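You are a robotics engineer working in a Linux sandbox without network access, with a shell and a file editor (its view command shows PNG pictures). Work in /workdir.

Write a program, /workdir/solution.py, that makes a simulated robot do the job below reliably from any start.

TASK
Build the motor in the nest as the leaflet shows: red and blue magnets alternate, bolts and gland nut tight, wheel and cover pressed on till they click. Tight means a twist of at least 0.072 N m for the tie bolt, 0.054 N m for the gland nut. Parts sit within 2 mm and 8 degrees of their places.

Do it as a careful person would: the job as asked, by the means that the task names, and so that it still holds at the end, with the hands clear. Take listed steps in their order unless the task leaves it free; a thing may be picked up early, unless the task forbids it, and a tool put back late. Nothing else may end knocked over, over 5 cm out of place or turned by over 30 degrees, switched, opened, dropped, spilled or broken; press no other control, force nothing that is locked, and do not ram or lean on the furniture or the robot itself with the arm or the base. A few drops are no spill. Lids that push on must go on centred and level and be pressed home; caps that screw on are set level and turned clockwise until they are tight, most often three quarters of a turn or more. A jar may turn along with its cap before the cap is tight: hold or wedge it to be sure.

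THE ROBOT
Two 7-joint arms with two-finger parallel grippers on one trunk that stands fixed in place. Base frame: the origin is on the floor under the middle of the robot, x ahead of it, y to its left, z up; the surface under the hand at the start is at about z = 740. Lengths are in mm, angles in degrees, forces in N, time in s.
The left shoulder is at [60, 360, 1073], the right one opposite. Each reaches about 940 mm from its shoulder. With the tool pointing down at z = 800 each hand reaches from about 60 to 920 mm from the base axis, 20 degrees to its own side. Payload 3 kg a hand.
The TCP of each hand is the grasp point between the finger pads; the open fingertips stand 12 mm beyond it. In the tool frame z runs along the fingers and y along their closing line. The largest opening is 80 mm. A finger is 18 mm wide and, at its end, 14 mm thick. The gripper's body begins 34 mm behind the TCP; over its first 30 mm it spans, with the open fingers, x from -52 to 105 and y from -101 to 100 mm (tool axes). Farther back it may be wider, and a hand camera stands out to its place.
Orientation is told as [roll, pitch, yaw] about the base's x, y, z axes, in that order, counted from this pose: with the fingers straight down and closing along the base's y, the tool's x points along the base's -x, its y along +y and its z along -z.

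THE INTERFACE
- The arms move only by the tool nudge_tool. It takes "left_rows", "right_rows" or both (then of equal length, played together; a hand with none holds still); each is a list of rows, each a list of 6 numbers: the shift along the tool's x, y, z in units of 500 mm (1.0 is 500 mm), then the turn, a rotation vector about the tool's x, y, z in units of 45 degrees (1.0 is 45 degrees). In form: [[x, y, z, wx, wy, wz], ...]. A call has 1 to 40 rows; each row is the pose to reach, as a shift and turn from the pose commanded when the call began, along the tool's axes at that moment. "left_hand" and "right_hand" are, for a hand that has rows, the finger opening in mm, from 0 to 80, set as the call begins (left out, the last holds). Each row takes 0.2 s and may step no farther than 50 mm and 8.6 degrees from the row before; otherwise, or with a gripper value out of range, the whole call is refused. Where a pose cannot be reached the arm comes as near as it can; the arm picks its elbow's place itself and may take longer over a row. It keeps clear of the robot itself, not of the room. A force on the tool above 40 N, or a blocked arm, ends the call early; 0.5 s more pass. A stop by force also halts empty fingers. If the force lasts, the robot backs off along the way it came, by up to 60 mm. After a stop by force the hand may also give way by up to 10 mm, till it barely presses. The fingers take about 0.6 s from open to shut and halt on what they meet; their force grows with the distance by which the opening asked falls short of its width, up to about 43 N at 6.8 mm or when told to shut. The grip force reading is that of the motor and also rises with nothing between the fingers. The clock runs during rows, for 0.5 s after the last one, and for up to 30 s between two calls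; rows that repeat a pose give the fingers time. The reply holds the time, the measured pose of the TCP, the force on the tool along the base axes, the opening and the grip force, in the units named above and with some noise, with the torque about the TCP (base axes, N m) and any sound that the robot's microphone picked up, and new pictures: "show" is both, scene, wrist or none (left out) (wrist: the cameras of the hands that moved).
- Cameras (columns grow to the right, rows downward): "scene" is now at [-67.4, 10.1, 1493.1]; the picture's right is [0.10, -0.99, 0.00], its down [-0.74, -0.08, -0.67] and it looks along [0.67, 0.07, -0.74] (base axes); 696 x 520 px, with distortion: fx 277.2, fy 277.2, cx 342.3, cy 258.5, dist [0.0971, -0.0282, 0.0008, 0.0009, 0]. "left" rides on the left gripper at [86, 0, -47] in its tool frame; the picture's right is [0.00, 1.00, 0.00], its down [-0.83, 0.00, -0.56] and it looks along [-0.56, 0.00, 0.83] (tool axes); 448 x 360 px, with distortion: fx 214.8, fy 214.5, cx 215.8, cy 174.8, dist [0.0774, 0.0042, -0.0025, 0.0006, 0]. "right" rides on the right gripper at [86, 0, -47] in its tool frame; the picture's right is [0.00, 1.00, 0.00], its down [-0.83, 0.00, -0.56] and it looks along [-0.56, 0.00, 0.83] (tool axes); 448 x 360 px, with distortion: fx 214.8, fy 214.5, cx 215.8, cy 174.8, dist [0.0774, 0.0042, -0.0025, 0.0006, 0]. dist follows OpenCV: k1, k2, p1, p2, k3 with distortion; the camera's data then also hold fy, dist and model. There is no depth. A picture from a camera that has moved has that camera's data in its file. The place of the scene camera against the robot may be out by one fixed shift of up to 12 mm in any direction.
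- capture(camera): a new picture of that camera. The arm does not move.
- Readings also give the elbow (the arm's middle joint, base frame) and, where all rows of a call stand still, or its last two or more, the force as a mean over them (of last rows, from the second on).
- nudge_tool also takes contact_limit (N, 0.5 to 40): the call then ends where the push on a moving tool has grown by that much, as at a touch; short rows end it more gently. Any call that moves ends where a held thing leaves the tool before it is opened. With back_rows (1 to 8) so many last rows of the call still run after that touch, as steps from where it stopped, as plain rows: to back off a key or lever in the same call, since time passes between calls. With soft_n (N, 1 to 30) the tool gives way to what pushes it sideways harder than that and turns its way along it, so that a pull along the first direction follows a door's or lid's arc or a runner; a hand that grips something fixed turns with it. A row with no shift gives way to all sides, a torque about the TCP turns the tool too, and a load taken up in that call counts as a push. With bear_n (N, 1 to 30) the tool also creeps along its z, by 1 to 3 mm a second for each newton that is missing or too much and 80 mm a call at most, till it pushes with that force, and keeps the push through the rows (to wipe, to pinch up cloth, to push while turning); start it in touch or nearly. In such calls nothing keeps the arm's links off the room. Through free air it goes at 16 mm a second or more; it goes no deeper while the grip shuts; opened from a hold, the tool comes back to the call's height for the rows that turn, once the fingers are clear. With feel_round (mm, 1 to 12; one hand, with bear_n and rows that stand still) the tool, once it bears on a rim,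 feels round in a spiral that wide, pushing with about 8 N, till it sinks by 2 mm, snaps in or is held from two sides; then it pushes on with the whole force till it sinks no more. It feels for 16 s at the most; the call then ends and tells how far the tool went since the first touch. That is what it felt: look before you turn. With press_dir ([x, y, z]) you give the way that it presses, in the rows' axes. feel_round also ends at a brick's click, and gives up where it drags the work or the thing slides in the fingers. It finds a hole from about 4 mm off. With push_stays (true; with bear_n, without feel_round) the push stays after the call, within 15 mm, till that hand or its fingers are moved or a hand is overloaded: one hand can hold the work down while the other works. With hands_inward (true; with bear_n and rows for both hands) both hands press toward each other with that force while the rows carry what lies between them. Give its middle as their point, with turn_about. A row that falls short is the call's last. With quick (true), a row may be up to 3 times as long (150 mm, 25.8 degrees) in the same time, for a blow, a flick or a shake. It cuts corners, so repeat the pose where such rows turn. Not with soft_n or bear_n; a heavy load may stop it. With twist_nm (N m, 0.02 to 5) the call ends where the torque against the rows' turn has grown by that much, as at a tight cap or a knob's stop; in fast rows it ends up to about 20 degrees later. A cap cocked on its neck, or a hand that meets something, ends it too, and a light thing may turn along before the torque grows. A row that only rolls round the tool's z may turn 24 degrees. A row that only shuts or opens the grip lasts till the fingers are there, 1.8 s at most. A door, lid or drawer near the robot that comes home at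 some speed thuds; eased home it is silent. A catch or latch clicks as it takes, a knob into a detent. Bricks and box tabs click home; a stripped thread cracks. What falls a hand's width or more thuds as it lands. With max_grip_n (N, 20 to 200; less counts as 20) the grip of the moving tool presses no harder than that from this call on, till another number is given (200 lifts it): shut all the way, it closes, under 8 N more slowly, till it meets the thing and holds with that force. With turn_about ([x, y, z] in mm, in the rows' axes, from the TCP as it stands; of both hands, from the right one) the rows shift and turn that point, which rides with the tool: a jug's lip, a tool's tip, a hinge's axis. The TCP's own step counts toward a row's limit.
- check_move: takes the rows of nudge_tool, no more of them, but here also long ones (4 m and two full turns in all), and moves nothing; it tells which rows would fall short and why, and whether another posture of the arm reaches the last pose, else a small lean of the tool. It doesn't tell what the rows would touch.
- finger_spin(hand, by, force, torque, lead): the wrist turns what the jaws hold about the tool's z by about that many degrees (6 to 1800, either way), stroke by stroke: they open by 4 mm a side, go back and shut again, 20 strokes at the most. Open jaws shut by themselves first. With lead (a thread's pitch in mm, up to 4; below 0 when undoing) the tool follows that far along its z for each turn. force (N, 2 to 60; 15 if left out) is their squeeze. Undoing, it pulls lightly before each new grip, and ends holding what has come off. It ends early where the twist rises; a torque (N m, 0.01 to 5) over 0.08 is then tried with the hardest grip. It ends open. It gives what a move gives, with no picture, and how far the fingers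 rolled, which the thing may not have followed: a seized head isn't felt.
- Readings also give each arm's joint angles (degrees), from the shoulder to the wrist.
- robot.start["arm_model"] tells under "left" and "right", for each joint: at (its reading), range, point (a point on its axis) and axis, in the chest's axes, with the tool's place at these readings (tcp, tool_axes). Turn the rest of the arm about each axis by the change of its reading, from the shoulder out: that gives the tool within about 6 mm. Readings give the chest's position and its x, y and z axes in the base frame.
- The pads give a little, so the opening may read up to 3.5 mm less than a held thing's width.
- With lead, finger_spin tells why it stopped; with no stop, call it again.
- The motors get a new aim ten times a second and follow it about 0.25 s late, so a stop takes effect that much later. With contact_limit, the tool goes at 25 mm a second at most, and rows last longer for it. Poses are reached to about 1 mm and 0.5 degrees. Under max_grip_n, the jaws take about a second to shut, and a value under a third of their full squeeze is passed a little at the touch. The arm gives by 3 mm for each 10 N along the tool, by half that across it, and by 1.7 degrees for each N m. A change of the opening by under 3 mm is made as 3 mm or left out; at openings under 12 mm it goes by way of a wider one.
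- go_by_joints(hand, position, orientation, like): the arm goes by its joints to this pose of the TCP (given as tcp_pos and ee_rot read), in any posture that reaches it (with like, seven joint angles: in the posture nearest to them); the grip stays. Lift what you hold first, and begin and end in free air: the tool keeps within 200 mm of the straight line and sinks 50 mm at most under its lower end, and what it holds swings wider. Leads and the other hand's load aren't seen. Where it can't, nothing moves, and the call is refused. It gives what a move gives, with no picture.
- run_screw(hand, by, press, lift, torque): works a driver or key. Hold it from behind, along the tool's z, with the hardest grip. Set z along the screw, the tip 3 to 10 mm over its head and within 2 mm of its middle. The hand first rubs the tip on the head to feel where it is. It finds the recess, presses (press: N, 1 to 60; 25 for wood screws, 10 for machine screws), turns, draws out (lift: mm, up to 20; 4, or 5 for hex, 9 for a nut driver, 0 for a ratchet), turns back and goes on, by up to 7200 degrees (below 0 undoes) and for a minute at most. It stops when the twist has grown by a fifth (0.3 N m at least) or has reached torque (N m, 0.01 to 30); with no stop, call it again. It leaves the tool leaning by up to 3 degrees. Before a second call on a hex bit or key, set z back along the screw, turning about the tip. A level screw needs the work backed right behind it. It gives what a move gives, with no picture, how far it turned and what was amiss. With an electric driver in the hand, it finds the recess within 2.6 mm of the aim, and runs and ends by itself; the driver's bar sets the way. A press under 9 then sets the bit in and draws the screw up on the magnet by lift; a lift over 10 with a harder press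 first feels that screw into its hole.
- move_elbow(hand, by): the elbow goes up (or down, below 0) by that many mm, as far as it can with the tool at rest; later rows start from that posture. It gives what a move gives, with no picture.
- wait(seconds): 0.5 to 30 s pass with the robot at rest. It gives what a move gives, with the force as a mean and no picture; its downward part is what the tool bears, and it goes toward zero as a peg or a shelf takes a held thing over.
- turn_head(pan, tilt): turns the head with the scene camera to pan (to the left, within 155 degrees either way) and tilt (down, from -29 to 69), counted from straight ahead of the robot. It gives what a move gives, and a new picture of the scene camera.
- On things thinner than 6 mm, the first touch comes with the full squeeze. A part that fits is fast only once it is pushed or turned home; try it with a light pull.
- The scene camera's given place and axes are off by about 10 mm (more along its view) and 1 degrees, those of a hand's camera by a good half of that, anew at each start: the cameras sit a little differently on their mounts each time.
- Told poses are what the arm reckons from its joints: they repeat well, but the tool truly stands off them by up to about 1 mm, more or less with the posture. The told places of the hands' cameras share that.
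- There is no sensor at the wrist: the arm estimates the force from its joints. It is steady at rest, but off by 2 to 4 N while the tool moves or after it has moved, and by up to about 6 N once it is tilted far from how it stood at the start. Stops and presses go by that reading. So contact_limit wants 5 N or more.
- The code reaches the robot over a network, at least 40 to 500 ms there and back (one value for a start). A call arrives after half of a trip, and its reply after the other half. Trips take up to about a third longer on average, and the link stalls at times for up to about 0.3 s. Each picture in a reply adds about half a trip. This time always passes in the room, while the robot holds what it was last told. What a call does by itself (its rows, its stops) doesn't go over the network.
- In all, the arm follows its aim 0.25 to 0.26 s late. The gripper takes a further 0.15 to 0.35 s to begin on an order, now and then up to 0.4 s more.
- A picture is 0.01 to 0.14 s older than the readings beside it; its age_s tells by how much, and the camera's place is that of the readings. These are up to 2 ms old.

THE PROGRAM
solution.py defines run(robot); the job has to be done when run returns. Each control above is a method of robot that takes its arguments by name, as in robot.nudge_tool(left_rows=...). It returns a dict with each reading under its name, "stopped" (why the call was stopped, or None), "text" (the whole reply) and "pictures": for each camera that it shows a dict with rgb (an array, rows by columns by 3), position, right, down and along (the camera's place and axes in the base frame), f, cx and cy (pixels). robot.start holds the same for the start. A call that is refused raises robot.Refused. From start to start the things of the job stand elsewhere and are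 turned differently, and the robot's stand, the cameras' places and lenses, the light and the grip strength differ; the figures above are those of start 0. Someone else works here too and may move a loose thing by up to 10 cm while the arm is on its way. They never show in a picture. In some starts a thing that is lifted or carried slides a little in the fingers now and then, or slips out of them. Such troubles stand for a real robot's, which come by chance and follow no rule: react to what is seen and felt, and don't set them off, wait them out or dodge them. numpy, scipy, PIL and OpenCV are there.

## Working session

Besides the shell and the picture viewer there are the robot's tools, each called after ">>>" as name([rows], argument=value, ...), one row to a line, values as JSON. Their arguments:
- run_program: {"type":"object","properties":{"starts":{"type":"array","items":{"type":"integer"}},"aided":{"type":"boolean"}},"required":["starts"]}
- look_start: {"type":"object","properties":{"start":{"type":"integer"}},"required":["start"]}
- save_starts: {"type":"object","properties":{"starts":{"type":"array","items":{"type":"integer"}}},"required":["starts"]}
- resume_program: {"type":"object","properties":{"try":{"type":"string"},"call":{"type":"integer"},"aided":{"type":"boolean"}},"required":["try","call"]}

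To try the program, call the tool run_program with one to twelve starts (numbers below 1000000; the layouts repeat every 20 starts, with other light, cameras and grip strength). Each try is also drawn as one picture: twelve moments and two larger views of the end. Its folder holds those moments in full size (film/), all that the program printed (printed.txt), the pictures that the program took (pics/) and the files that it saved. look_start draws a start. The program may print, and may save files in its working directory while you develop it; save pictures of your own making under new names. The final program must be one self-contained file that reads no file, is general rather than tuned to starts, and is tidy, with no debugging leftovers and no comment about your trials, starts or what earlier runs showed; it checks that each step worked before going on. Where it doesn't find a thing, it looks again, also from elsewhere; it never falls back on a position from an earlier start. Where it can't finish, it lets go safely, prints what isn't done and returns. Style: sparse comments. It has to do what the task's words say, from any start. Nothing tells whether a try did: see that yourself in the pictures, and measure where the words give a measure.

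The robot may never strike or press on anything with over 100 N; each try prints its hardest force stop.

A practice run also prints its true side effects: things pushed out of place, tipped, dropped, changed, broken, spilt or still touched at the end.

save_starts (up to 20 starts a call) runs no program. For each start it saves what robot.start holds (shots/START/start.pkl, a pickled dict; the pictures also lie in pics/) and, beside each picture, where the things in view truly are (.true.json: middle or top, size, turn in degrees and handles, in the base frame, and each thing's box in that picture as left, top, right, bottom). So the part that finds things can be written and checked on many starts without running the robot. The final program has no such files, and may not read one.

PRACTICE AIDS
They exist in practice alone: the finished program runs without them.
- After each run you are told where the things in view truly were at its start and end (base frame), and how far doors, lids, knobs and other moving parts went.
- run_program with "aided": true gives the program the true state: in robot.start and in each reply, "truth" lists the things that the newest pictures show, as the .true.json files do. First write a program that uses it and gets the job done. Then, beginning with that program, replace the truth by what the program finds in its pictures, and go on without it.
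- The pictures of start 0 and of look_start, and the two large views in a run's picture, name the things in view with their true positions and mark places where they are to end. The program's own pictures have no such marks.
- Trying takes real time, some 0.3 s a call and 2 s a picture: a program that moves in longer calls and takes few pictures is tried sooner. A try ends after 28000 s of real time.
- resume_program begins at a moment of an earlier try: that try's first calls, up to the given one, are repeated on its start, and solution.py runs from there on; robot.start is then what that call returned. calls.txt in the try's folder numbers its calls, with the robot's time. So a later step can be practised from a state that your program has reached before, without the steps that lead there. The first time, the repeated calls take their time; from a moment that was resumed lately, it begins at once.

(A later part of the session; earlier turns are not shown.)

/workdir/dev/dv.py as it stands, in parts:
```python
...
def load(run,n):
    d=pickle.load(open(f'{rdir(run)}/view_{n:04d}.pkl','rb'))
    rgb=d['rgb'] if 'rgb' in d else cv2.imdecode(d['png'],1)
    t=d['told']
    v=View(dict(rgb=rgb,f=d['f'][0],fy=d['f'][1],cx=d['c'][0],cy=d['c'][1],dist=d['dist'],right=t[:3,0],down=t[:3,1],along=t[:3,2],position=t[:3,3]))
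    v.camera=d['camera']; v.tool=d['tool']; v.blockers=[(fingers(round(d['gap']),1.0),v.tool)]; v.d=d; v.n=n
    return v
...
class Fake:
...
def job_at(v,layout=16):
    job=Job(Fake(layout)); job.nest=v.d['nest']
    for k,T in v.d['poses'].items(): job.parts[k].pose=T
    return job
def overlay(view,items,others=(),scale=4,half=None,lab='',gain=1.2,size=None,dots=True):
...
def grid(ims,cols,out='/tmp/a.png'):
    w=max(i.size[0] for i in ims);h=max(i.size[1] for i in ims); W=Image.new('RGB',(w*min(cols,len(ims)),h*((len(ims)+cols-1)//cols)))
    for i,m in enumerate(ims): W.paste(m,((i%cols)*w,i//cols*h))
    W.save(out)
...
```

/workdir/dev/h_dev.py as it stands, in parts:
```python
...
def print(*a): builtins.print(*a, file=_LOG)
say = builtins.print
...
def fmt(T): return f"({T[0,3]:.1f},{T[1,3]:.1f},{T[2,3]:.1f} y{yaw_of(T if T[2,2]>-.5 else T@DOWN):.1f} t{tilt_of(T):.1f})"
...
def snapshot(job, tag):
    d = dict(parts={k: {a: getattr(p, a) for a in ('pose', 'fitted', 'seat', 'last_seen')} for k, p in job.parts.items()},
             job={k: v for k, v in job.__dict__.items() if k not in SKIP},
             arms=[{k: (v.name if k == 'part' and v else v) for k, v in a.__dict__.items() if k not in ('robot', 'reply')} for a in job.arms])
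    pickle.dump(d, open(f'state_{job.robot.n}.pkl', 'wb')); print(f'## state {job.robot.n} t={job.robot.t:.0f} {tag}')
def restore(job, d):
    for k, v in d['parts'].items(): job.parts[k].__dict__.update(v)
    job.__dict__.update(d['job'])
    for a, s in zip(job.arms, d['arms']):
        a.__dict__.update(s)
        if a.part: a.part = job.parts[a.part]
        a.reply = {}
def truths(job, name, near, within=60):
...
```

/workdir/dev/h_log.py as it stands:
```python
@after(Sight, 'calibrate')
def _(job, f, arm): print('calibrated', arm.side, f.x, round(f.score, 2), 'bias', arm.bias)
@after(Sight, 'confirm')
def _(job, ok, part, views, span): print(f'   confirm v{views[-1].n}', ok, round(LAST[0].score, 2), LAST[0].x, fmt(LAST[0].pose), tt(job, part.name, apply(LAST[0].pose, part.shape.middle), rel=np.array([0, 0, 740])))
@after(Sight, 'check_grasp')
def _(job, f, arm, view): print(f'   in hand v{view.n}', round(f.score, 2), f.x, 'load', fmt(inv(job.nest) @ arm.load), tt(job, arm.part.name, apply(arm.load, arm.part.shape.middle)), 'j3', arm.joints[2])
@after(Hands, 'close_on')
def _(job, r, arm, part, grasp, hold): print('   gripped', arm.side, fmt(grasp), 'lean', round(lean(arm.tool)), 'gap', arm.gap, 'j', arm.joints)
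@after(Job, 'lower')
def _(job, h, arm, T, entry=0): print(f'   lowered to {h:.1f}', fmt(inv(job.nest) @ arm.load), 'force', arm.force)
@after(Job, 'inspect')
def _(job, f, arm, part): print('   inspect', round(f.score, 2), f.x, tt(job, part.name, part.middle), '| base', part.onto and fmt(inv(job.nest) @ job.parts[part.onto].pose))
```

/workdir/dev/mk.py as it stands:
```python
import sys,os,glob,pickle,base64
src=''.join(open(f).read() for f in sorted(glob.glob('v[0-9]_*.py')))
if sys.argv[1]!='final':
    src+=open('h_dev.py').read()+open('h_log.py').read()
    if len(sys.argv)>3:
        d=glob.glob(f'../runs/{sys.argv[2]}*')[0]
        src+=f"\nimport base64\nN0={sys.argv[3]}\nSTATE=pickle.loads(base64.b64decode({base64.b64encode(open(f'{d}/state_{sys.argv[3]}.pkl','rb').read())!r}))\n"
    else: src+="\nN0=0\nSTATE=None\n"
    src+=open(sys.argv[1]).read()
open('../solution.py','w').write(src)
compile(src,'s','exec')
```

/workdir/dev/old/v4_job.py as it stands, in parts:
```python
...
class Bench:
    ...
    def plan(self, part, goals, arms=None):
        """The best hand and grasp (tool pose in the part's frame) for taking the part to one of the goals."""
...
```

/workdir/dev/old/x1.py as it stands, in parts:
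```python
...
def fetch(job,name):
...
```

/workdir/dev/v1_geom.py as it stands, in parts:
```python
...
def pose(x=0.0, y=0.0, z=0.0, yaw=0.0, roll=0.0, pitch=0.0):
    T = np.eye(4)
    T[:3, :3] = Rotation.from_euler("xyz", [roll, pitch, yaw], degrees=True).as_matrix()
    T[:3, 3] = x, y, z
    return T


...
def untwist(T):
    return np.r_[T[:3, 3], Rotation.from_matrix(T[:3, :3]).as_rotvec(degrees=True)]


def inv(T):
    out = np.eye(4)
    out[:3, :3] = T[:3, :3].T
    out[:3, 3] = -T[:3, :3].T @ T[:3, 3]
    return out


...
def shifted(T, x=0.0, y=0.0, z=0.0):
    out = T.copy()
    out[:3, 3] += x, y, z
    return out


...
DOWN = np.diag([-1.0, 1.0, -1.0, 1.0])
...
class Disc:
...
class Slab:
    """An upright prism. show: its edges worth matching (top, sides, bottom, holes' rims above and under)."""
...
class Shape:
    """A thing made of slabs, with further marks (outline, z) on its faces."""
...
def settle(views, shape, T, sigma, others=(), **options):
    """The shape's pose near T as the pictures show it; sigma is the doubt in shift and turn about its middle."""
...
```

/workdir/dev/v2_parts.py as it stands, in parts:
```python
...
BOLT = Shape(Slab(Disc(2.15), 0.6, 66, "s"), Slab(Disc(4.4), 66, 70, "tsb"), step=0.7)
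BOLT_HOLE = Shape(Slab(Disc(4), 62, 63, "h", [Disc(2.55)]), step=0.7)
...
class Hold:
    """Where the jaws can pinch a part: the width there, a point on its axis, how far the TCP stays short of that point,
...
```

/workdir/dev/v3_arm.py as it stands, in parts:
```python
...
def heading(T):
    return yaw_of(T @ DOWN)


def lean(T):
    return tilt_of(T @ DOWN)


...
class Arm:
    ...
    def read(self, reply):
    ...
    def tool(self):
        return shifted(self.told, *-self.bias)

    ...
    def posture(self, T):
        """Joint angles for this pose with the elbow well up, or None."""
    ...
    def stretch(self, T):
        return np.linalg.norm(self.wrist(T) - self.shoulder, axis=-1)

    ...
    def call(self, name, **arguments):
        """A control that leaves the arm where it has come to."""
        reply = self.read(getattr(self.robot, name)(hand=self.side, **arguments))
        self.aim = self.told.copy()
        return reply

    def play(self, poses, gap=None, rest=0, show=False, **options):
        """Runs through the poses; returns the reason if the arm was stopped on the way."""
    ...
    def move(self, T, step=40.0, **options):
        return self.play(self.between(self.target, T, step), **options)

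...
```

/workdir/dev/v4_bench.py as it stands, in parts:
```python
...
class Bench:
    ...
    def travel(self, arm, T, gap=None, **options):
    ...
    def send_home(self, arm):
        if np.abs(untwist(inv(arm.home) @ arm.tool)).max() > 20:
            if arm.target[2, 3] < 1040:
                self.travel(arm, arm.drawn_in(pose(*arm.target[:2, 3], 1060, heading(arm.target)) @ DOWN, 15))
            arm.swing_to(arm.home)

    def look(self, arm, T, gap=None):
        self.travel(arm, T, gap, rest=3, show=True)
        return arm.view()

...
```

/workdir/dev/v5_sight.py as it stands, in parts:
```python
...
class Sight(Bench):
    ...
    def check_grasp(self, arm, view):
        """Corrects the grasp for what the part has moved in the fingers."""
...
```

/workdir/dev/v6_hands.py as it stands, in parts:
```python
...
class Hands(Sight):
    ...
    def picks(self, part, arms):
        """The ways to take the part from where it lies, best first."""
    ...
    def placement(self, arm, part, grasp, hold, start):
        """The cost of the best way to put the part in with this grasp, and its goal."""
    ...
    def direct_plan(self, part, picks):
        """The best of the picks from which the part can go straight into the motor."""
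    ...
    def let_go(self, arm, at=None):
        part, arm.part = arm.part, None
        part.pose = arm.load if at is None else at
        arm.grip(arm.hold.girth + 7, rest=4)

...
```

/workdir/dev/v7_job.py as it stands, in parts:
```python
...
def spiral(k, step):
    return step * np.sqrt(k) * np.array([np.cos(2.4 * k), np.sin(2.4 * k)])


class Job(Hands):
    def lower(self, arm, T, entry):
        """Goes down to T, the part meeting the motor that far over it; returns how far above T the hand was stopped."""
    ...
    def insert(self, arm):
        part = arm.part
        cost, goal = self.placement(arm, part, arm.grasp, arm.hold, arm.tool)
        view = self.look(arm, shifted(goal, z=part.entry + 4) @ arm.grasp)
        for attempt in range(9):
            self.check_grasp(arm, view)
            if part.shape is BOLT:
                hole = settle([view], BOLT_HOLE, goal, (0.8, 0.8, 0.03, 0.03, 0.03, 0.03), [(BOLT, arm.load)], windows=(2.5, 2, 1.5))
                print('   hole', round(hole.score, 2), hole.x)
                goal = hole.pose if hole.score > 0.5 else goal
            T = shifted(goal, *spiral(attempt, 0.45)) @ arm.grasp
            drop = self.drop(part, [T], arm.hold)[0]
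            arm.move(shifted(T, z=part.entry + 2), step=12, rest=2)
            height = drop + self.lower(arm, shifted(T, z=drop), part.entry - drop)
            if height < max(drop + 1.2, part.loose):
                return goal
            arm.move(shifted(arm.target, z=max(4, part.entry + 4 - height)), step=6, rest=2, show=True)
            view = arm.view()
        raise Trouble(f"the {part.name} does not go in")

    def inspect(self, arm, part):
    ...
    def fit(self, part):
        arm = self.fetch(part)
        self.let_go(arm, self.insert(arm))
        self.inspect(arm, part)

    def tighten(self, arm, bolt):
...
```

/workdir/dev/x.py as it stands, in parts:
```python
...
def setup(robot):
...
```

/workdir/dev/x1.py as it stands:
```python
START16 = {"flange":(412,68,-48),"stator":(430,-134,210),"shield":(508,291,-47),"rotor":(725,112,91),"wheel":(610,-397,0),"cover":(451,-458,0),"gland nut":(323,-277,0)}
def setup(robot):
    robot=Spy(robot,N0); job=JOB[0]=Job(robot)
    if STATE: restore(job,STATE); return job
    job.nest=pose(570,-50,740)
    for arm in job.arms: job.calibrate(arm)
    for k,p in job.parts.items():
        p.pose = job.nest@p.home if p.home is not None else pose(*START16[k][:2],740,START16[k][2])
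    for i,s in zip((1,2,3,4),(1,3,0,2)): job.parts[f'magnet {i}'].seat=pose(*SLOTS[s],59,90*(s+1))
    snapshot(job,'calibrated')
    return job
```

>>> resume_program(try="016_start36", call=174, aided=true)

```text
start 36: the program ran to its end; ended at 568 s after 13 calls; force stops 0; side effects: none; picture: runs/018_start36/film.png
truly, at the start (base frame, mm): front flange middle [412.0, 68.0, 747.0], turned -48.0 degrees; wound stator middle [430.0, -134.0, 766.0], turned 120.0 degrees; rear shield middle [508.0, 291.0, 752.0], turned -47.0 degrees; slotted rotor middle [725.0, 112.0, 797.0], turned 91.0 degrees; sealed bearing middle [650.0, 161.0, 761.0], turned -90.0 degrees; sealed bearing middle [650.0, 219.0, 761.0], turned -90.0 degrees; balance ring middle [650.0, 277.0, 761.0], turned -90.0 degrees; preload washer middle [650.0, 335.0, 758.0], turned -90.0 degrees; red magnet middle [520.0, -166.0, 759.0], turned -90.0 degrees; blue magnet middle [520.0, -238.0, 759.0], turned -90.0 degrees; red magnet middle [520.0, -202.0, 759.0], turned -90.0 degrees; blue magnet middle [520.0, -274.0, 759.0], turned -90.0 degrees; hall board middle [535.0, -360.0, 761.0], turned -90.0 degrees; tie bolt middle [675.0, -141.0, 779.0], turned -90.0 degrees; tie bolt middle [675.0, -177.0, 779.0], turned -90.0 degrees; tie bolt middle [675.0, -213.0, 779.0], turned -90.0 degrees
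truly, at the end (base frame, mm): front flange middle [570.0, -50.0, 784.0], turned 0.0 degrees; wound stator middle [568.0, -49.0, 814.0], turned -90.0 degrees; rear shield middle [570.0, -49.0, 849.0], turned -90.0 degrees; slotted rotor middle [570.0, -50.0, 809.0], turned 90.0 degrees; preload washer middle [570.0, -49.0, 846.0], turned -134.0 degrees; hall board middle [535.0, -360.0, 761.0], turned -90.0 degrees; tie bolt middle [593.0, -26.0, 822.0], turned -135.0 degrees; tie bolt middle [675.0, -177.0, 779.0], turned -90.0 degrees; tie bolt middle [675.0, -213.0, 779.0], turned -90.0 degrees; tie bolt middle [675.0, -249.0, 779.0], turned -90.0 degrees; encoder wheel middle [610.0, -397.0, 745.0], turned 138.0 degrees; encoder cover middle [451.0, -458.0, 756.0], turned 88.0 degrees; gland nut middle [323.0, -277.0, 748.0], turned 49.0 degrees; motor leaflet middle [901.0, -58.0, 873.0], turned -87.0 degrees; electric cross screwdriver middle [669.0, -357.0, 899.0], turned -90.0 degrees; way bar (green end pushed in: it drives in; red: o middle [664.0, -357.0, 848.0], slid to 5.0 (shut -5.0, open 5.0)
truly, parts that move: way bar (green end pushed in: it drives in; red: o slides from -5 (shut) to 5 (open) mm: 5 at the start, 5 to 5 on the way, 5 at the end
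ERR Can't pickle <class '<run_path>.Hold'>: import of module '<run_path>' failed
```

```bash
cd /workdir/dev; python3 - <<'E'
def sub(f,a,b,n=1):
    s=open(f).read(); assert a in s,(f,a); open(f,'w').write(s.replace(a,b))
sub('h_dev.py',"v.name if k == 'part' and v else v)","v.name if k == 'part' and v else v.__dict__ if k == 'hold' and v else v)")
sub('h_dev.py',"        a.reply = {}","        if isinstance(a.hold, dict): h = Hold(1, 1); h.__dict__.update(a.hold); a.hold = h\n        a.reply = {}")
E
cat ../runs/018*/log.txt | head -20; python3 mk.py x.py 016_start36 174
```

```text
== bolt 1
   confirm v177 True 0.54 [ 0.29  0.32 -0.03  0.13  0.01  0.  ] (676.9,-141.5,744.0 y-0.0 t0.1) TRUE[675, -141, 39] z4..74 y-90 t0
   confirm v178 True 0.62 [-0.02  0.36 -0.27 -0.23 -0.15 -0.  ] (675.7,-141.7,743.7 y-0.0 t0.3) TRUE[675, -141, 39] z4..74 y-90 t0
   gripped right (-0.0,-0.5,56.6 y90.0 t179.7) lean 1 gap 3.2 j [ -2.4  43.2  23.7 101.5 -25.8  40.6 -54.6]
   in hand v182 0.54 [-0.01  0.18  0.28 -0.3  -0.05 -0.01] load (23.1,25.0,113.8 y-44.8 t0.7) TRUE[24, 25, 150] z114..185 y-135 t1 j3 23.9
   hole 0.97 [ 0.05  0.16  0.   -0.   -0.    0.  ]
   lowered to 0.3 (23.1,24.1,69.9 y-45.3 t0.6) force [-1.1 -0.8  1.1]
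   inspect 0.73 [-0.27 -0.35 -0.62 -0.2   0.49  0.01] TRUE[23, 24, 82] z47..117 y-135 t0 | base (0.6,1.2,97.6 y-89.7 t0.3)
Traceback (most recent call last):
  File "solution.py", line 1270, in run
    print('==',k); job.fit(job.parts[k]); snapshot(job,k)
                                          ~~~~~~~~^^^^^^^
  File "solution.py", line 1207, in snapshot
    pickle.dump(d, open(f'state_{job.robot.n}.pkl', 'wb')); print(f'## state {job.robot.n} t={job.robot.t:.0f} {tag}')
    ~~~~~~~~~~~^^^^^^^^^^^^^^^^^^^^^^^^^^^^^^^^^^^^^^^^^^^
_pickle.PicklingError: Can't pickle <class '<run_path>.Hold'>: import of module '<run_path>' failed
```

>>> resume_program(try="016_start36", call=174, aided=true)

```text
start 36: the program ran to its end; ended at 714 s after 76 calls; force stops 0; side effects: bm bolt is still touched; picture: runs/019_start36/film.png
truly, at the start (base frame, mm): front flange middle [412.0, 68.0, 747.0], turned -48.0 degrees; wound stator middle [430.0, -134.0, 766.0], turned 120.0 degrees; rear shield middle [508.0, 291.0, 752.0], turned -47.0 degrees; slotted rotor middle [725.0, 112.0, 797.0], turned 91.0 degrees; sealed bearing middle [650.0, 161.0, 761.0], turned -90.0 degrees; sealed bearing middle [650.0, 219.0, 761.0], turned -90.0 degrees; balance ring middle [650.0, 277.0, 761.0], turned -90.0 degrees; preload washer middle [650.0, 335.0, 758.0], turned -90.0 degrees; red magnet middle [520.0, -166.0, 759.0], turned -90.0 degrees; blue magnet middle [520.0, -238.0, 759.0], turned -90.0 degrees; red magnet middle [520.0, -202.0, 759.0], turned -90.0 degrees; blue magnet middle [520.0, -274.0, 759.0], turned -90.0 degrees; hall board middle [535.0, -360.0, 761.0], turned -90.0 degrees; tie bolt middle [675.0, -141.0, 779.0], turned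 -90.0 degrees; tie bolt middle [675.0, -177.0, 779.0], turned -90.0 degrees; tie bolt middle [675.0, -213.0, 779.0], turned -90.0 degrees
truly, at the end (base frame, mm): front flange middle [570.0, -50.0, 784.0], turned 0.0 degrees; wound stator middle [568.0, -49.0, 814.0], turned -90.0 degrees; rear shield middle [570.0, -50.0, 849.0], turned -91.0 degrees; slotted rotor middle [570.0, -50.0, 809.0], turned 90.0 degrees; preload washer middle [570.0, -50.0, 846.0], turned -135.0 degrees; hall board middle [535.0, -360.0, 761.0], turned -90.0 degrees; tie bolt middle [593.0, -26.0, 822.0], turned -134.0 degrees; tie bolt middle [546.0, -26.0, 822.0], turned -108.0 degrees; tie bolt middle [546.0, -73.0, 822.0], turned -75.0 degrees; tie bolt middle [593.0, -72.0, 889.0], turned 102.0 degrees; encoder wheel middle [610.0, -397.0, 745.0], turned 138.0 degrees; encoder cover middle [451.0, -458.0, 756.0], turned 88.0 degrees; gland nut middle [323.0, -277.0, 748.0], turned 49.0 degrees; electric cross screwdriver middle [669.0, -357.0, 899.0], turned -90.0 degrees; way bar (green end pushed in: it drives in; red: o middle [664.0, -357.0, 848.0], slid to 5.0 (shut -5.0, open 5.0); motor leaflet middle [901.0, -58.0, 873.0], turned -87.0 degrees
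truly, parts that move: way bar (green end pushed in: it drives in; red: o slides from -5 (shut) to 5 (open) mm: 5 at the start, 5 to 5 on the way, 5 at the end; electric cross screwdriver shaft turns from 0 (shut) to 360 (open) degrees: 0 at the start, 0 to 0 on the way, 0 at the end
ERR the bolt 4 does not go in
```

```bash
cd /workdir/dev; cut -c1-220 ../runs/019*/log.txt | head -90
```

```text
== bolt 1
   confirm v177 True 0.58 [-0.42  0.2  -0.07 -0.22 -0.06  0.  ] (675.3,-141.9,743.9 y-0.0 t0.2) TRUE[675, -141, 39] z4..74 y-90 t0
   confirm v178 True 0.66 [-0.14  0.17 -0.18 -0.46 -0.21 -0.  ] (675.6,-142.0,743.8 y-0.0 t0.5) TRUE[675, -141, 39] z4..74 y-90 t0
   gripped right (-0.0,-0.2,55.8 y90.0 t179.9) lean 0 gap 3.2 j [ -2.3  43.2  23.6 101.7 -25.9  40.4 -54.5]
   in hand v182 0.56 [-0.01  0.13  0.36 -0.4   0.24 -0.  ] load (22.6,25.4,113.5 y-45.3 t1.0) TRUE[24, 25, 149] z114..184 y-135 t1 j3 23.8
   hole 0.97 [-0.13  0.21  0.   -0.    0.    0.  ]
   [184 ] row 1 (right): touch
   lowered to 42.6 (24.3,24.7,109.2 y-45.2 t0.3) force [-1.6 -1.1  2.5]
   in hand v185 0.55 [-0.01  0.09  0.09  0.01  0.05 -0.  ] load (23.6,23.9,112.7 y-45.3 t0.2) TRUE[24, 24, 149] z114..184 y-135 t1 j3 25.0
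   hole 0.96 [ 0.6  -0.56  0.    0.    0.   -0.  ]
   lowered to -0.0 (23.4,23.8,66.5 y-44.8 t0.6) force [-0.7 -0.4  0.1]
   inspect 0.64 [-0.25  0.06 -1.12 -0.82 -0.23  0.01] TRUE[23, 24, 82] z47..117 y-134 t0 | base (0.8,0.8,97.6 y-90.1 t0.2)
## state 190 t=572 bolt 1
== bolt 2
   [191 move_elbow] right hand out of reach, approached as far as the arm can: row 1
   confirm v192 True 0.63 [-0.32 -0.14 -0.05  0.16  0.2  -0.  ] (674.2,-176.0,743.9 y-0.0 t0.3) TRUE[675, -177, 39] z4..74 y-90 t0
   confirm v193 True 0.56 [-1.11  0.19  0.1   0.12  0.38  0.01] (674.3,-175.7,744.1 y-0.0 t0.4) TRUE[675, -177, 39] z4..74 y-90 t0
   gripped right (0.0,-0.0,55.9 y-30.0 t180.0) lean 0 gap 3.2 j [ 36.8  41.1 -21.3 104.5  22.8  38.9  32.3]
   in hand v197 0.49 [ 0.01 -0.05 -0.19  0.19  0.13 -0.  ] load (-22.2,25.0,114.2 y-15.2 t0.5) TRUE[-21, 24, 149] z114..184 y-106 t0 j3 -26.5
   hole 0.98 [-0.51 -0.15 -0.   -0.   -0.   -0.  ]
   [199 ] row 1 (right): touch
   lowered to 43.5 (-22.8,24.2,110.6 y-15.2 t0.0) force [-0.2 -0.1  2.3]
   in hand v200 0.44 [ 0.01  0.01 -0.02 -0.09  0.12  0.  ] load (-22.8,24.3,114.3 y-15.2 t0.2) TRUE[-22, 23, 149] z114..184 y-107 t1 j3 -26.5
   hole 0.99 [ 0.02 -0.18  0.    0.    0.    0.  ]
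   lowered to -0.1 (-23.8,24.6,67.0 y-15.2 t0.2) force [-1.2 -0.1  2.3]
   inspect 0.67 [-0.72 -0.03 -0.65 -0.01  0.79  0.01] TRUE[-24, 24, 82] z47..117 y-108 t0 | base (0.3,1.0,97.5 y-89.9 t0.4)
## state 205 t=614 bolt 2
== bolt 3
   confirm v206 True 0.79 [ 0.13  0.36 -0.03 -0.09  0.14  0.  ] (674.7,-212.6,744.0 y-0.0 t0.2) TRUE[675, -213, 39] z4..74 y-90 t0
   confirm v207 True 0.64 [ 0.15  0.27 -0.45  0.01  0.05 -0.  ] (674.8,-212.6,743.6 y-0.0 t0.1) TRUE[675, -213, 39] z4..74 y-90 t0
   gripped right (-0.4,-0.3,56.9 y30.0 t180.0) lean 0 gap 3.2 j [ 29.7  38.6 -16.7 107.5  17.7  36.4 -28.2]
   in hand v211 0.58 [-0.01  0.2   0.18 -0.53  0.11 -0.  ] load (-23.6,-21.6,113.8 y14.8 t0.8) TRUE[-23, -22, 149] z114..184 y-75 t0 j3 -15.7
   hole 0.97 [ 0.2 -0.3 -0.   0.   0.   0. ]
   lowered to -0.3 (-23.7,-23.5,65.5 y14.9 t0.4) force [-2.1 -0.3  2.7]
   inspect 0.68 [-0.63 -0.39 -0.2  -0.43  0.3   0.01] TRUE[-24, -23, 82] z47..117 y-75 t0 | base (-0.1,0.2,97.5 y-89.6 t0.4)
## state 216 t=649 bolt 3
== bolt 4
   confirm v217 True 0.53 [ 0.08  0.16 -0.01  0.11  0.06 -0.  ] (676.7,-247.7,744.0 y-0.0 t0.1) TRUE[675, -249, 39] z4..74 y-90 t0
   confirm v218 True 0.6 [ 0.28  0.47 -0.07  0.15 -0.15 -0.  ] (675.0,-248.4,743.9 y-0.0 t0.2) TRUE[675, -249, 39] z4..74 y-90 t0
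   gripped right (-0.2,0.4,56.3 y-60.0 t179.9) lean 0 gap 3.4 j [ 40.9  42.  -31.7 108.1  33.8  39.3  48.7]
   in hand v223 0.71 [ 0.01 -0.17  0.64  0.26  0.16  0.  ] load (24.1,-22.9,113.8 y-164.4 t0.9) TRUE[24, -23, 149] z114..184 y104 t1 j3 -3.4
   hole 0.98 [-0.11  0.    0.   -0.    0.    0.  ]
   [225 ] row 1 (right): touch
   lowered to 43.2 (23.3,-22.5,109.1 y-164.4 t0.3) force [ 0.  -0.4 -0.5]
   in hand v226 0.71 [-0.01 -0.01  0.03 -0.06  0.24  0.  ] load (23.6,-22.5,113.6 y-164.4 t0.3) TRUE[23, -23, 149] z114..184 y104 t0 j3 -3.4
   hole 0.98 [-0.3  0.2  0.  -0.  -0.   0. ]
   [228 ] row 1 (right): touch
   lowered to 39.5 (23.2,-22.7,109.0 y-164.8 t0.7) force [-0.4  0.1  2. ]
   in hand v229 0.68 [-0.   -0.02 -0.03 -0.01  0.18  0.  ] load (23.1,-22.7,113.7 y-164.8 t0.5) TRUE[23, -23, 149] z114..184 y104 t1 j3 -2.9
   hole 0.98 [-0.21  0.15  0.   -0.    0.    0.  ]
   [231 ] row 1 (right): touch
   lowered to 43.0 (22.8,-23.4,108.9 y-164.8 t0.5) force [-0.6  0.6 -0.6]
   in hand v232 0.65 [ 0.   -0.04 -0.03  0.04  0.12  0.  ] load (23.1,-23.3,114.1 y-164.8 t0.4) TRUE[22, -23, 150] z115..185 y103 t1 j3 -2.8
   hole 0.98 [-0.14 -0.28 -0.    0.    0.    0.  ]
   [234 ] row 1 (right): touch
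   lowered to 40.0 (23.4,-22.1,109.5 y-164.3 t0.4) force [-1.7 -1.6  1.6]
   in hand v235 0.7 [-0.    0.01  0.01 -0.07  0.11  0.  ] load (23.6,-22.3,113.3 y-164.3 t0.4) TRUE[23, -22, 149] z114..184 y104 t1 j3 -2.6
   hole 0.98 [-0.08 -0.07  0.   -0.    0.    0.  ]
   [237 ] row 1 (right): touch
   lowered to 39.7 (21.7,-22.2,109.2 y-164.6 t0.7) force [-1.3 -0.2  1.6]
   in hand v238 0.67 [-0.   -0.02 -0.01 -0.03  0.2   0.  ] load (21.6,-22.6,114.1 y-164.6 t0.5) TRUE[21, -23, 150] z114..185 y103 t1 j3 -2.1
   hole 0.98 [-0.11  0.29  0.   -0.    0.    0.  ]
   [240 ] row 1 (right): touch
   lowered to 43.4 (22.6,-22.4,109.4 y-164.6 t0.5) force [-0.4  0.7  2. ]
   in hand v241 0.64 [ 0.    0.02 -0.03  0.01  0.06 -0.  ] load (22.6,-22.8,113.5 y-164.6 t0.5) TRUE[22, -23, 149] z114..184 y103 t1 j3 -2.0
   hole 0.98 [ 0.02 -0.2  -0.   -0.    0.    0.  ]
   [243 ] row 1 (right): touch
   lowered to 39.9 (23.6,-21.7,109.4 y-164.6 t0.4) force [-1.2  0.4  0.1]
   in hand v244 0.68 [ 0.    0.02 -0.01 -0.02  0.03 -0.  ] load (23.1,-21.7,113.5 y-164.6 t0.4) TRUE[22, -22, 149] z114..184 y103 t1 j3 -1.9
   hole 0.98 [-0.06  0.05  0.    0.    0.    0.  ]
   [246 ] row 1 (right): touch
   lowered to 43.3 (21.8,-24.2,109.3 y-164.6 t0.5) force [-0.5 -0.3  1.1]
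   in hand v247 0.7 [ 0.   -0.03  0.02  0.04  0.1   0.  ] load (21.7,-24.2,113.6 y-164.6 t0.4) TRUE[21, -24, 149] z114..185 y102 t1 j3 -1.6
   hole 0.98 [ 0.14 -0.19 -0.   -0.    0.    0.  ]
   [249 ] row 1 (right): touch
   lowered to 43.4 (24.2,-21.9,109.4 y-164.6 t0.4) force [-1.1  0.   1.2]
Traceback (most recent call last):
  File "solution.py", line 1271, in run
    print('==',k); job.fit(job.parts[k]); snapshot(job,k)
                   ~~~~~~~^^^^^^^^^^^^^^
  File "solution.py", line 1156, in fit
    self.let_go(arm, self.insert(arm))
                     ~~~~~~~~~~~^^^^^
  File "solution.py", line 1138, in insert
    raise Trouble(f"the {part.name} does not go in")
<run_path>.Trouble: the bolt 4 does not go in
```

```bash
cd /workdir/dev; cat > t1.py <<'E'
from dv import *
ims=[]
for n in (182,185,197,200,211,223,226,229,232,235,244,247):
    v=load('019',n); T=v.tool@inv(v.d['grasp'])
    tip=Shape(Slab(Disc(2.15),0.6,8,'s'),step=.7)
    ims.append(overlay(v,[(tip,T)],half=14,size=280,lab=str(n),dots=False,gain=1.5))
grid(ims,4)
E
python3 t1.py
```

```text
(no output)
```

View /tmp/a.png

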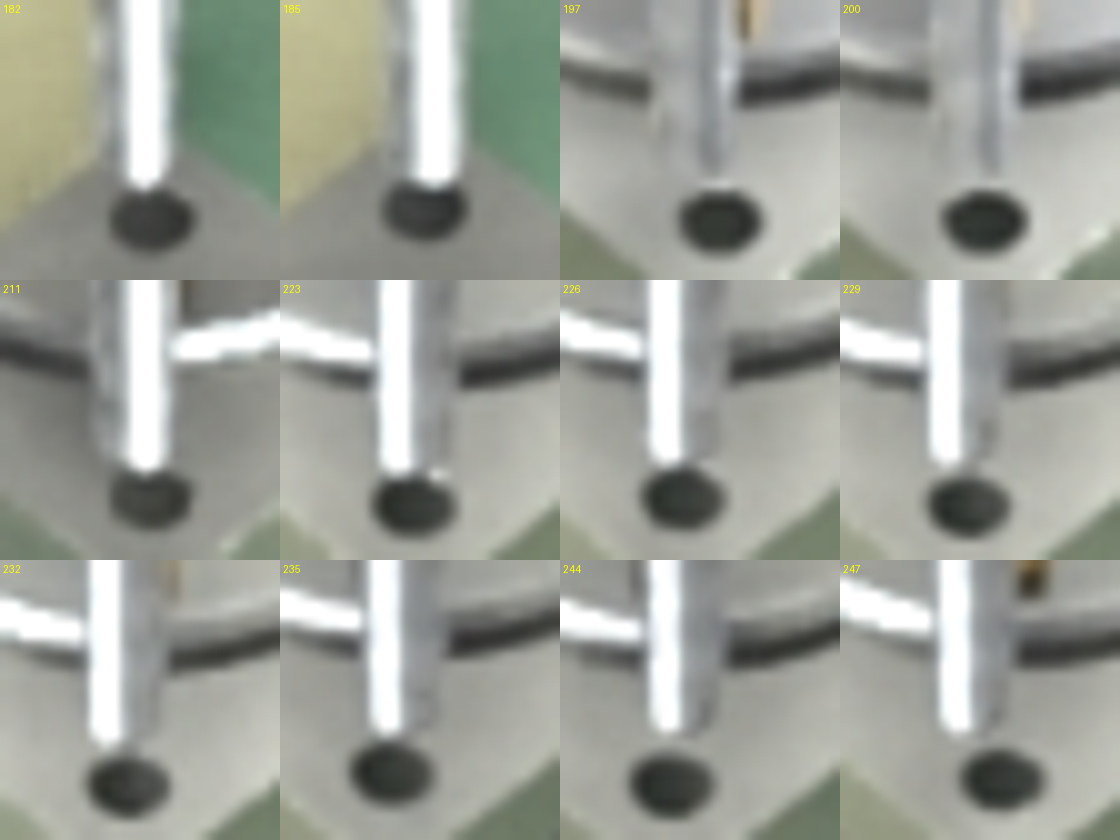

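```bash
cd /workdir/dev; cat > x2.py <<'E'
def run(robot):
  try:
    job=setup(robot); part=job.parts['bolt 4']; job.parts['bolt 4'].home
    arm=job.fetch(part)
    cost, goal = job.placement(arm, part, arm.grasp, arm.hold, arm.tool)
    view = job.look(arm, shifted(goal, z=part.entry + 4) @ arm.grasp)
    job.check_grasp(arm, view)
    goal = settle([view], BOLT_HOLE, goal, (0.8, 0.8, 0.03, 0.03, 0.03, 0.03), [(BOLT, arm.load)], windows=(2.5, 2, 1.5)).pose
    print('goal',fmt(inv(job.nest)@goal), 'heading', heading(arm.tool))
    def rel(): return np.round((inv(job.nest)@arm.load)[:3,3],1)
    for how in 'ACD':
      for a in (0,90,180,270):
        off=1.3*np.array([np.cos(np.radians(a+20)),np.sin(np.radians(a+20))])
        T=shifted(goal,*off)@arm.grasp
        arm.move(shifted(T,z=66),step=12,rest=2)
        t0=job.robot.t
        h=job.lower(arm,shifted(T,z=57),6)
        if h>2:
            C=arm.target
            if how=='A': arm.play([C],rest=3,bear_n=8,feel_round=3)
            rows=[shifted(C,*(0.4+1.9*k/39)*np.array([np.cos(k*.62),np.sin(k*.62)])) for k in range(40)]
            if how=='C': arm.play(rows,bear_n=3)
            if how=='D': arm.play([shifted(R,z=-.8) for R in rows],rest=0)
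            print(how,a,'->',rel(),'force',arm.force,'dt',round(job.robot.t-t0,1))
        else: print(how,a,'straight in')
        arm.move(shifted(arm.tool,z=goal[2,3]+67-arm.load[2,3]),step=8,rest=2,show=True)
        job.check_grasp(arm,arm.view())
  except Exception as e: traceback.print_exc(file=_LOG); say('ERR',e)
E
cat x1.py x2.py > x.py; python3 mk.py x.py 016_start36 174
```

```text
(no output)
```

>>> resume_program(try="016_start36", call=174, aided=true)

```text
start 36: the program ran to its end; ended at 688 s after 54 calls; force stops 0; side effects: bm bolt is still touched; picture: runs/020_start36/film.png
truly, at the start (base frame, mm): front flange middle [412.0, 68.0, 747.0], turned -48.0 degrees; wound stator middle [430.0, -134.0, 766.0], turned 120.0 degrees; rear shield middle [508.0, 291.0, 752.0], turned -47.0 degrees; slotted rotor middle [725.0, 112.0, 797.0], turned 91.0 degrees; sealed bearing middle [650.0, 161.0, 761.0], turned -90.0 degrees; sealed bearing middle [650.0, 219.0, 761.0], turned -90.0 degrees; balance ring middle [650.0, 277.0, 761.0], turned -90.0 degrees; preload washer middle [650.0, 335.0, 758.0], turned -90.0 degrees; red magnet middle [520.0, -166.0, 759.0], turned -90.0 degrees; blue magnet middle [520.0, -238.0, 759.0], turned -90.0 degrees; red magnet middle [520.0, -202.0, 759.0], turned -90.0 degrees; blue magnet middle [520.0, -274.0, 759.0], turned -90.0 degrees; hall board middle [535.0, -360.0, 761.0], turned -90.0 degrees; tie bolt middle [675.0, -141.0, 779.0], turned -90.0 degrees; tie bolt middle [675.0, -177.0, 779.0], turned -90.0 degrees; tie bolt middle [675.0, -213.0, 779.0], turned -90.0 degrees
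truly, at the end (base frame, mm): front flange middle [570.0, -50.0, 784.0], turned 0.0 degrees; wound stator middle [568.0, -51.0, 814.0], turned -89.0 degrees; rear shield middle [571.0, -51.0, 849.0], turned -91.0 degrees; slotted rotor middle [570.0, -50.0, 809.0], turned 90.0 degrees; preload washer middle [570.0, -51.0, 846.0], turned -134.0 degrees; hall board middle [535.0, -360.0, 761.0], turned -90.0 degrees; tie bolt middle [675.0, -141.0, 779.0], turned -90.0 degrees; tie bolt middle [675.0, -177.0, 779.0], turned -90.0 degrees; tie bolt middle [675.0, -213.0, 779.0], turned -90.0 degrees; tie bolt middle [596.0, -75.0, 890.0], turned -81.0 degrees; encoder wheel middle [610.0, -397.0, 745.0], turned 138.0 degrees; encoder cover middle [451.0, -458.0, 756.0], turned 88.0 degrees; gland nut middle [323.0, -277.0, 748.0], turned 49.0 degrees; electric cross screwdriver middle [669.0, -357.0, 899.0], turned -90.0 degrees; way bar (green end pushed in: it drives in; red: o middle [664.0, -357.0, 848.0], slid to 5.0 (shut -5.0, open 5.0); motor leaflet middle [901.0, -58.0, 873.0], turned -87.0 degrees
truly, parts that move: way bar (green end pushed in: it drives in; red: o slides from -5 (shut) to 5 (open) mm: 5 at the start, 5 to 5 on the way, 5 at the end; electric cross screwdriver shaft turns from 0 (shut) to 360 (open) degrees: 0 at the start, 0 to 0 on the way, 0 at the end
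```

```bash
cd /workdir/dev; cut -c1-260 ../runs/020*/log.txt | head -90
```

```text
   confirm v177 True 0.56 [-0.41 -0.36 -0.05  0.14 -0.01 -0.  ] (674.2,-249.2,744.0 y-0.0 t0.1) TRUE[675, -249, 39] z4..74 y-90 t0
   confirm v178 True 0.62 [-0.02  0.31 -0.03  0.17  0.2   0.  ] (674.5,-248.5,744.0 y-0.0 t0.3) TRUE[675, -249, 39] z4..74 y-90 t0
   gripped right (-0.0,0.0,56.3 y-60.0 t180.0) lean 1 gap 3.4 j [ 15.3  36.4  -5.2 109.4   6.3  34.8  65.7]
   in hand v182 0.5 [ 0.01 -0.03 -0.14  0.06  0.15 -0.  ] load (23.5,-22.1,114.0 y14.8 t0.5) TRUE[24, -22, 149] z114..184 y-76 t0 j3 -0.2
goal (23.2,-22.6,46.8 y15.0 t0.4) heading -45.19947639949652
   [184 ] row 2 (right): touch
   lowered to 6.3 (25.0,-22.8,110.1 y14.8 t0.8) force [-2.4 -0.5  2.8]
   [185 ] the right tool went since the first touch: [-1.0, 2.0, -44.1] | row 4 (right): it sank and bears again, or is held from two sides
A 0 -> [ 24.4 -21.   65.5] force [-1.6 -1.3  2.4] dt 6.7
   in hand v186 0.5 [ 0.01 -0.07  0.01 -0.06  0.09  0.  ] load (24.6,-21.6,114.1 y14.9 t0.5) TRUE[25, -22, 149] z114..184 y-77 t1 j3 -0.2
   [188 ] row 2 (right): touch
   lowered to 6.3 (22.6,-21.3,110.1 y14.9 t0.5) force [-1.7 -0.6  0.4]
   [189 ] the right tool went since the first touch: [0.1, -0.7, -44.3] | row 4 (right): it sank and bears again, or is held from two sides
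A 90 -> [ 23.1 -21.8  65.6] force [-1.7 -0.4  4.1] dt 6.5
   in hand v190 0.48 [ 0.01  0.01  0.07 -0.06  0.1   0.  ] load (23.4,-21.2,113.9 y14.9 t0.5) TRUE[24, -22, 149] z114..184 y-78 t1 j3 -0.3
   [192 ] row 2 (right): touch
   lowered to 6.1 (22.1,-23.1,109.9 y14.9 t0.5) force [-0.9 -0.7  1.6]
   [193 ] the right tool went since the first touch: [0.9, -0.1, -44.2] | row 4 (right): it sank and bears again, or is held from two sides
A 180 -> [ 23.1 -23.4  65.5] force [-0.8 -0.9  2.3] dt 6.8
   in hand v194 0.48 [ 0.01 -0.07 -0.03 -0.17  0.12  0.  ] load (23.7,-23.3,113.2 y14.9 t0.6) TRUE[24, -24, 148] z113..183 y-78 t1 j3 -0.4
   lowered to -0.1 (24.1,-23.8,103.7 y15.0 t0.3) force [-0.2 -0.4  1.7]
A 270 straight in
   in hand v197 0.49 [-0.   -0.14 -0.03 -0.61 -0.01  0.  ] load (23.9,-23.5,113.6 y14.9 t0.7) TRUE[24, -24, 149] z114..184 y-78 t1 j3 -0.6
   [199 ] row 2 (right): touch
   lowered to 6.2 (25.2,-21.8,109.9 y14.9 t0.4) force [-0.8 -0.8  1.5]
C 0 -> [ 25.4 -23.6  95.9] force [-3.2  1.3  0.9] dt 10.1
   in hand v201 0.51 [-0.   -0.12  0.04 -0.3  -0.01  0.  ] load (26.4,-23.8,113.6 y14.9 t0.5) TRUE[26, -24, 149] z114..184 y-80 t1 j3 -0.6
   [203 ] row 2 (right): touch
   lowered to 6.1 (23.0,-21.5,109.9 y14.9 t0.4) force [-1.  -0.9  0.7]
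C 90 -> [ 24.3 -23.4  99.6] force [-2.5  0.5  1.4] dt 9.9
   in hand v205 0.52 [ 0.   -0.06  0.16 -0.21 -0.05  0.  ] load (24.8,-23.1,114.0 y14.9 t0.5) TRUE[25, -24, 149] z114..184 y-81 t1 j3 -0.6
   [207 ] row 2 (right): touch
   lowered to 6.0 (21.7,-22.8,109.8 y14.9 t0.3) force [ 0.2 -0.4  1.1]
C 180 -> [ 22.3 -24.6  94.4] force [-1.6  0.6  1.3] dt 10.0
   in hand v209 0.52 [-0.01  0.02  0.15 -0.02  0.02 -0.  ] load (23.3,-25.1,113.4 y14.9 t0.4) TRUE[23, -26, 149] z114..184 y-81 t1 j3 -0.6
   lowered to -0.0 (23.6,-23.4,103.8 y14.9 t0.4) force [-0.3 -1.4  2.3]
C 270 straight in
   in hand v212 0.5 [-0.01  0.    0.11  0.01  0.17 -0.  ] load (23.8,-23.0,113.2 y14.9 t0.5) TRUE[24, -24, 149] z114..184 y-81 t1 j3 -0.6
   [214 ] row 2 (right): touch
   lowered to 5.8 (25.1,-22.4,109.5 y14.9 t0.5) force [-0.9 -0.6  2. ]
D 0 -> [ 25.8 -24.2 108.3] force [-2.7  0.8  1.8] dt 9.9
   in hand v216 0.58 [ 0.   -0.09  0.47 -0.03  0.15 -0.  ] load (25.6,-24.3,113.4 y14.9 t0.7) TRUE[26, -25, 150] z114..185 y-81 t1 j3 -0.6
   [218 ] row 2 (right): touch
   lowered to 5.2 (23.0,-21.6,109.0 y14.9 t0.6) force [-0.3 -0.3  0.7]
D 90 -> [ 24.4 -23.2 107.7] force [-1.9 -0.4 -0.5] dt 10.0
   in hand v220 0.58 [ 0.    0.01  0.29 -0.1  -0.1   0.  ] load (24.6,-23.2,113.3 y14.9 t0.5) TRUE[25, -24, 150] z115..185 y-81 t1 j3 -0.6
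   [222 ] row 2 (right): touch
   lowered to 4.5 (22.5,-22.8,108.3 y14.9 t0.6) force [0.1 0.3 1.5]
D 180 -> [ 22.9 -24.5 107.4] force [-2.9  1.6  0.7] dt 10.0
   in hand v224 0.56 [-0.01  0.03  0.01 -0.01 -0.03 -0.  ] load (22.6,-24.9,114.1 y14.9 t0.5) TRUE[23, -26, 151] z115..186 y-81 t1 j3 -0.6
   [226 ] row 2 (right): touch
   lowered to 4.9 (23.7,-23.0,108.7 y14.9 t0.6) force [-0.3  0.2  2. ]
D 270 -> [ 24.5 -24.3 107.6] force [-3.  1.  0.] dt 10.0
   in hand v228 0.59 [-0.01 -0.05 -0.06  0.04 -0.07 -0.  ] load (25.1,-24.7,114.0 y14.9 t0.5) TRUE[26, -25, 150] z115..185 y-81 t2 j3 -0.6
```

```bash
cd /workdir/dev; python3 - <<'E'
def sub(f,a,b,n=1):
    s=open(f).read(); assert a in s,(f,a); open(f,'w').write(s.replace(a,b))
sub('v7_job.py','''            if height < max(drop + 1.2, part.loose):
                return goal
''','''            if height > max(drop + 1.2, part.loose):
                arm.play([arm.target], rest=3, bear_n=8, feel_round=3)
                height = arm.load[2, 3] - goal[2, 3]
                print('   felt', round(height, 1), fmt(inv(self.nest) @ arm.load), arm.force)
            if height < max(drop + 1.2, part.loose):
                return goal
''')
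sub('v7_job.py','for attempt in range(9):\n            self.check_grasp','for attempt in range(3):\n            self.check_grasp')
sub('v7_job.py','spiral(attempt, 0.45)','spiral(attempt, 1.0)')
E
cat > x2.py <<'E'
def run(robot):
  try:
    job=setup(robot)
    for k in [f'bolt {i}' for i in (1,2,3,4)]:
        print('==',k); job.fit(job.parts[k]); snapshot(job,k)
    d=job.parts['driver']; print('== driver')
    arm=job.fetch(d); home=arm.tool.copy(); snapshot(job,'driver taken')
    for i in (1,3,2,4): job.tighten(arm,job.parts[f'bolt {i}'])
    snapshot(job,'driven')
    job.look(arm,shifted(home,z=70))
    job.lower(arm,home,65); job.let_go(arm); job.travel(arm,shifted(home,z=80))
    for i in (1,2,3,4): job.parts[f'bolt {i}'].pose=shifted(job.parts[f'bolt {i}'].pose,z=-3)
    job.inspect(arm,job.parts['bolt 1']); snapshot(job,'driver back')
    k='hall board'; print('==',k); job.fit(job.parts[k]); snapshot(job,k)
    for k in ('wheel','cover'):
        print('==',k); part=job.parts[k]; arm=job.fetch(part); goal=job.insert(arm)
        for f in (15,28):
            arm.play([arm.target],rest=8,bear_n=f); print('   pressed',f,fmt(inv(job.nest)@arm.load),arm.force,arm.clicked)
            if arm.clicked: break
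        job.let_go(arm,goal); job.inspect(arm,part); snapshot(job,k)
    k='gland nut'; print('==',k); part=job.parts[k]; arm=job.fetch(part); goal=job.insert(arm)
    arm.part=None
    for i in range(2):
        r=arm.call('finger_spin',by=1200,force=15,torque=.07,lead=1.5); print('   spun',fmt(inv(job.nest)@arm.load),arm.force,arm.gap,r['stopped'])
    part.pose=goal; job.inspect(arm,part); job.send_home(arm)
  except Exception as e: traceback.print_exc(file=_LOG); say('ERR',e)
E
cat x1.py x2.py > x.py; python3 mk.py x.py 016_start36 174
cat > t2.py <<'E'
from dv import *
v=load('019',189); job=job_at(v)
for k,p in job.parts.items():
    if k.startswith('bolt'): p.pose=job.nest@p.seat
for k in ('driver','hall board','wheel','cover','gland nut'):
    p=job.parts[k]; t=time.time(); picks=job.picks(p,job.arms); plan=job.direct_plan(p,picks)
    print(k,len(picks),plan and (plan.arm.side,round(plan.cost,1),fmt(plan.pose@plan.grasp),lean(plan.pose@plan.grasp),plan.arm.stretch(plan.pose@plan.grasp)),time.time()-t)
    if plan: 
        print('  ',job.placement(plan.arm,p,plan.grasp,plan.hold,plan.pose@plan.grasp)[0] if k!='driver' else '', plan.arm.posture(plan.pose@plan.grasp))
    if k!='driver': p.pose=job.nest@p.seat
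E
python3 t2.py
```

```text
driver 34 ('right', np.float64(2.1), '(669.6,-354.9,944.0 y-0.0 t180.0)', np.float64(1.4787793334710982e-06), np.float64(527.384482700289)) 0.15222477912902832
    [  0.46  18.87   0.   112.92  -0.    48.21   0.47]
hall board 62 ('right', np.float64(1.6), '(534.6,-359.9,765.7 y-0.0 t180.0)', np.float64(1.4787793334710982e-06), np.float64(399.40313624674167)) 0.23477435111999512
   5.22479095651318 [ -0.01  25.32   0.   140.05  -0.    14.64   0.01]
wheel 1 ('right', np.float64(39.5), '(610.8,-397.0,755.6 y180.0 t150.0)', np.float64(29.999999999999993), np.float64(414.67461751876033)) 0.158064603805542
   4.305695915282405 [  -9.51   38.86    4.79  137.06   -0.65  -25.65 -185.93]
cover 145 ('right', np.float64(1.3), '(451.0,-458.0,759.0 y-15.0 t180.0)', np.float64(0.0), np.float64(332.8445438834342)) 0.4645838737487793
   2.43708065865957 [-14.1   21.02  -0.   152.59  -0.01   6.4    0.9 ]
gland nut 97 ('right', np.float64(0.9), '(323.0,-277.0,754.0 y15.0 t180.0)', np.float64(0.0), np.float64(218.64919363064075)) 0.36920714378356934
   2.067126125526304 None
```

```bash
cd /workdir/dev; cat > t3.py <<'E'
from dv import *
job=Job(Fake(16)); arm=job.arms[1]
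print(arm.limits); print(arm.pivots, arm.axes, arm.zero)
for r in (250,265,276,290,305,320):
    print(r,[ (z,(lambda j: None if j is None else j.round().astype(int).tolist())(arm.posture(pose(60+r,-360,z)@DOWN)), round(float(arm.stretch(pose(60+r,-360,z)@DOWN)))) for z in (755,830,900)])
E
python3 t3.py; python3 - <<'E'
import glob,json,numpy as np,pickle
N=pickle.load(open('/workdir/dev/nests.pkl','rb'))
for s in range(20):
    T={}
    for f in glob.glob(f'/workdir/shots/{s}/pics/*.true.json'):
        d=json.load(open(f))
        for t in (d if isinstance(d,list) else d.get('things',d)): T[t['name']]=t['centre']
    print(s,N[s][:2],{k.split()[-1]:np.round(v[:2]).astype(int).tolist() for k,v in T.items() if k.split()[-1] in ('wheel','cover','nut')})
E
```

```text
[[-164.  -99. -164.    6. -164.  -33. -209.]
 [ 164.   99.  164.  174.  164.  179.  119.]]
[[  60.  -359.8 1073.1]
 [  60.  -359.8 1073.1]
 [ -21.4 -353.5 1378.4]
 [  58.2 -357.6 1399.7]
 [ 403.  -377.1 1212.6]
 [ 403.  -377.1 1212.6]
 [ 490.8 -382.2 1105.5]] [[ 0.    0.    1.  ]
 [ 0.08  1.    0.  ]
 [-0.26  0.02  0.97]
 [ 0.05  1.   -0.01]
 [ 0.76 -0.04 -0.65]
 [ 0.06  1.    0.  ]
 [-0.    0.   -1.  ]] [ -4.44 -14.97   1.46 145.54   0.6   49.46  -3.32]
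250 [(755, None, 196), (830, None, 166), (900, None, 166)]
265 [(755, None, 209), (830, None, 181), (900, None, 180)]
276 [(755, None, 218), (830, None, 191), (900, None, 191)]
290 [(755, None, 231), (830, None, 205), (900, None, 205)]
305 [(755, None, 244), (830, None, 220), (900, None, 220)]
320 [(755, [0, 17, 0, 166, 0, -3, 0], 257), (830, None, 235), (900, None, 234)]
0 [620. 150.] {}
1 [670. 100.] {}
2 [720. -50.] {}
3 [620.   0.] {}
4 [720. -50.] {}
5 [670.   0.] {}
6 [570.  50.] {}
7 [570.   0.] {}
8 [670.  50.] {}
9 [620. 100.] {}
10 [670. 100.] {}
11 [670. 150.] {}
12 [620. 100.] {}
13 [620. 100.] {}
14 [620.   0.] {}
15 [620.   0.] {}
16 [570. -50.] {}
17 [620. 150.] {}
18 [570. 100.] {}
19 [620.   0.] {}
```

```bash
cd /workdir/dev; python3 - <<'E'
s=open('x2.py').read()
s=s.replace("    job=setup(robot)\n","""    job=setup(robot)
    arm=job.arms[1]
    for r in (220,250,276,300):
      for pitch in (0,15,-15):
        Ts=[pose(60+r,-360,z,0,0,pitch)@DOWN for z in (900,830,755)]
        rows=[[float(v) for v in np.r_[s[:3]/500,s[3:]/45]] for s in (untwist(inv(arm.aim)@T) for T in Ts)]
        print('r',r,'pitch',pitch,[round(float(arm.stretch(T))) for T in Ts],job.robot._r.check_move(right_rows=rows)['text'][:500]); job.robot.n+=1
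""",1)
open('x2.py','w').write(s)
E
cat x1.py x2.py > x.py; python3 mk.py x.py 016_start36 174
```

```text
(no output)
```

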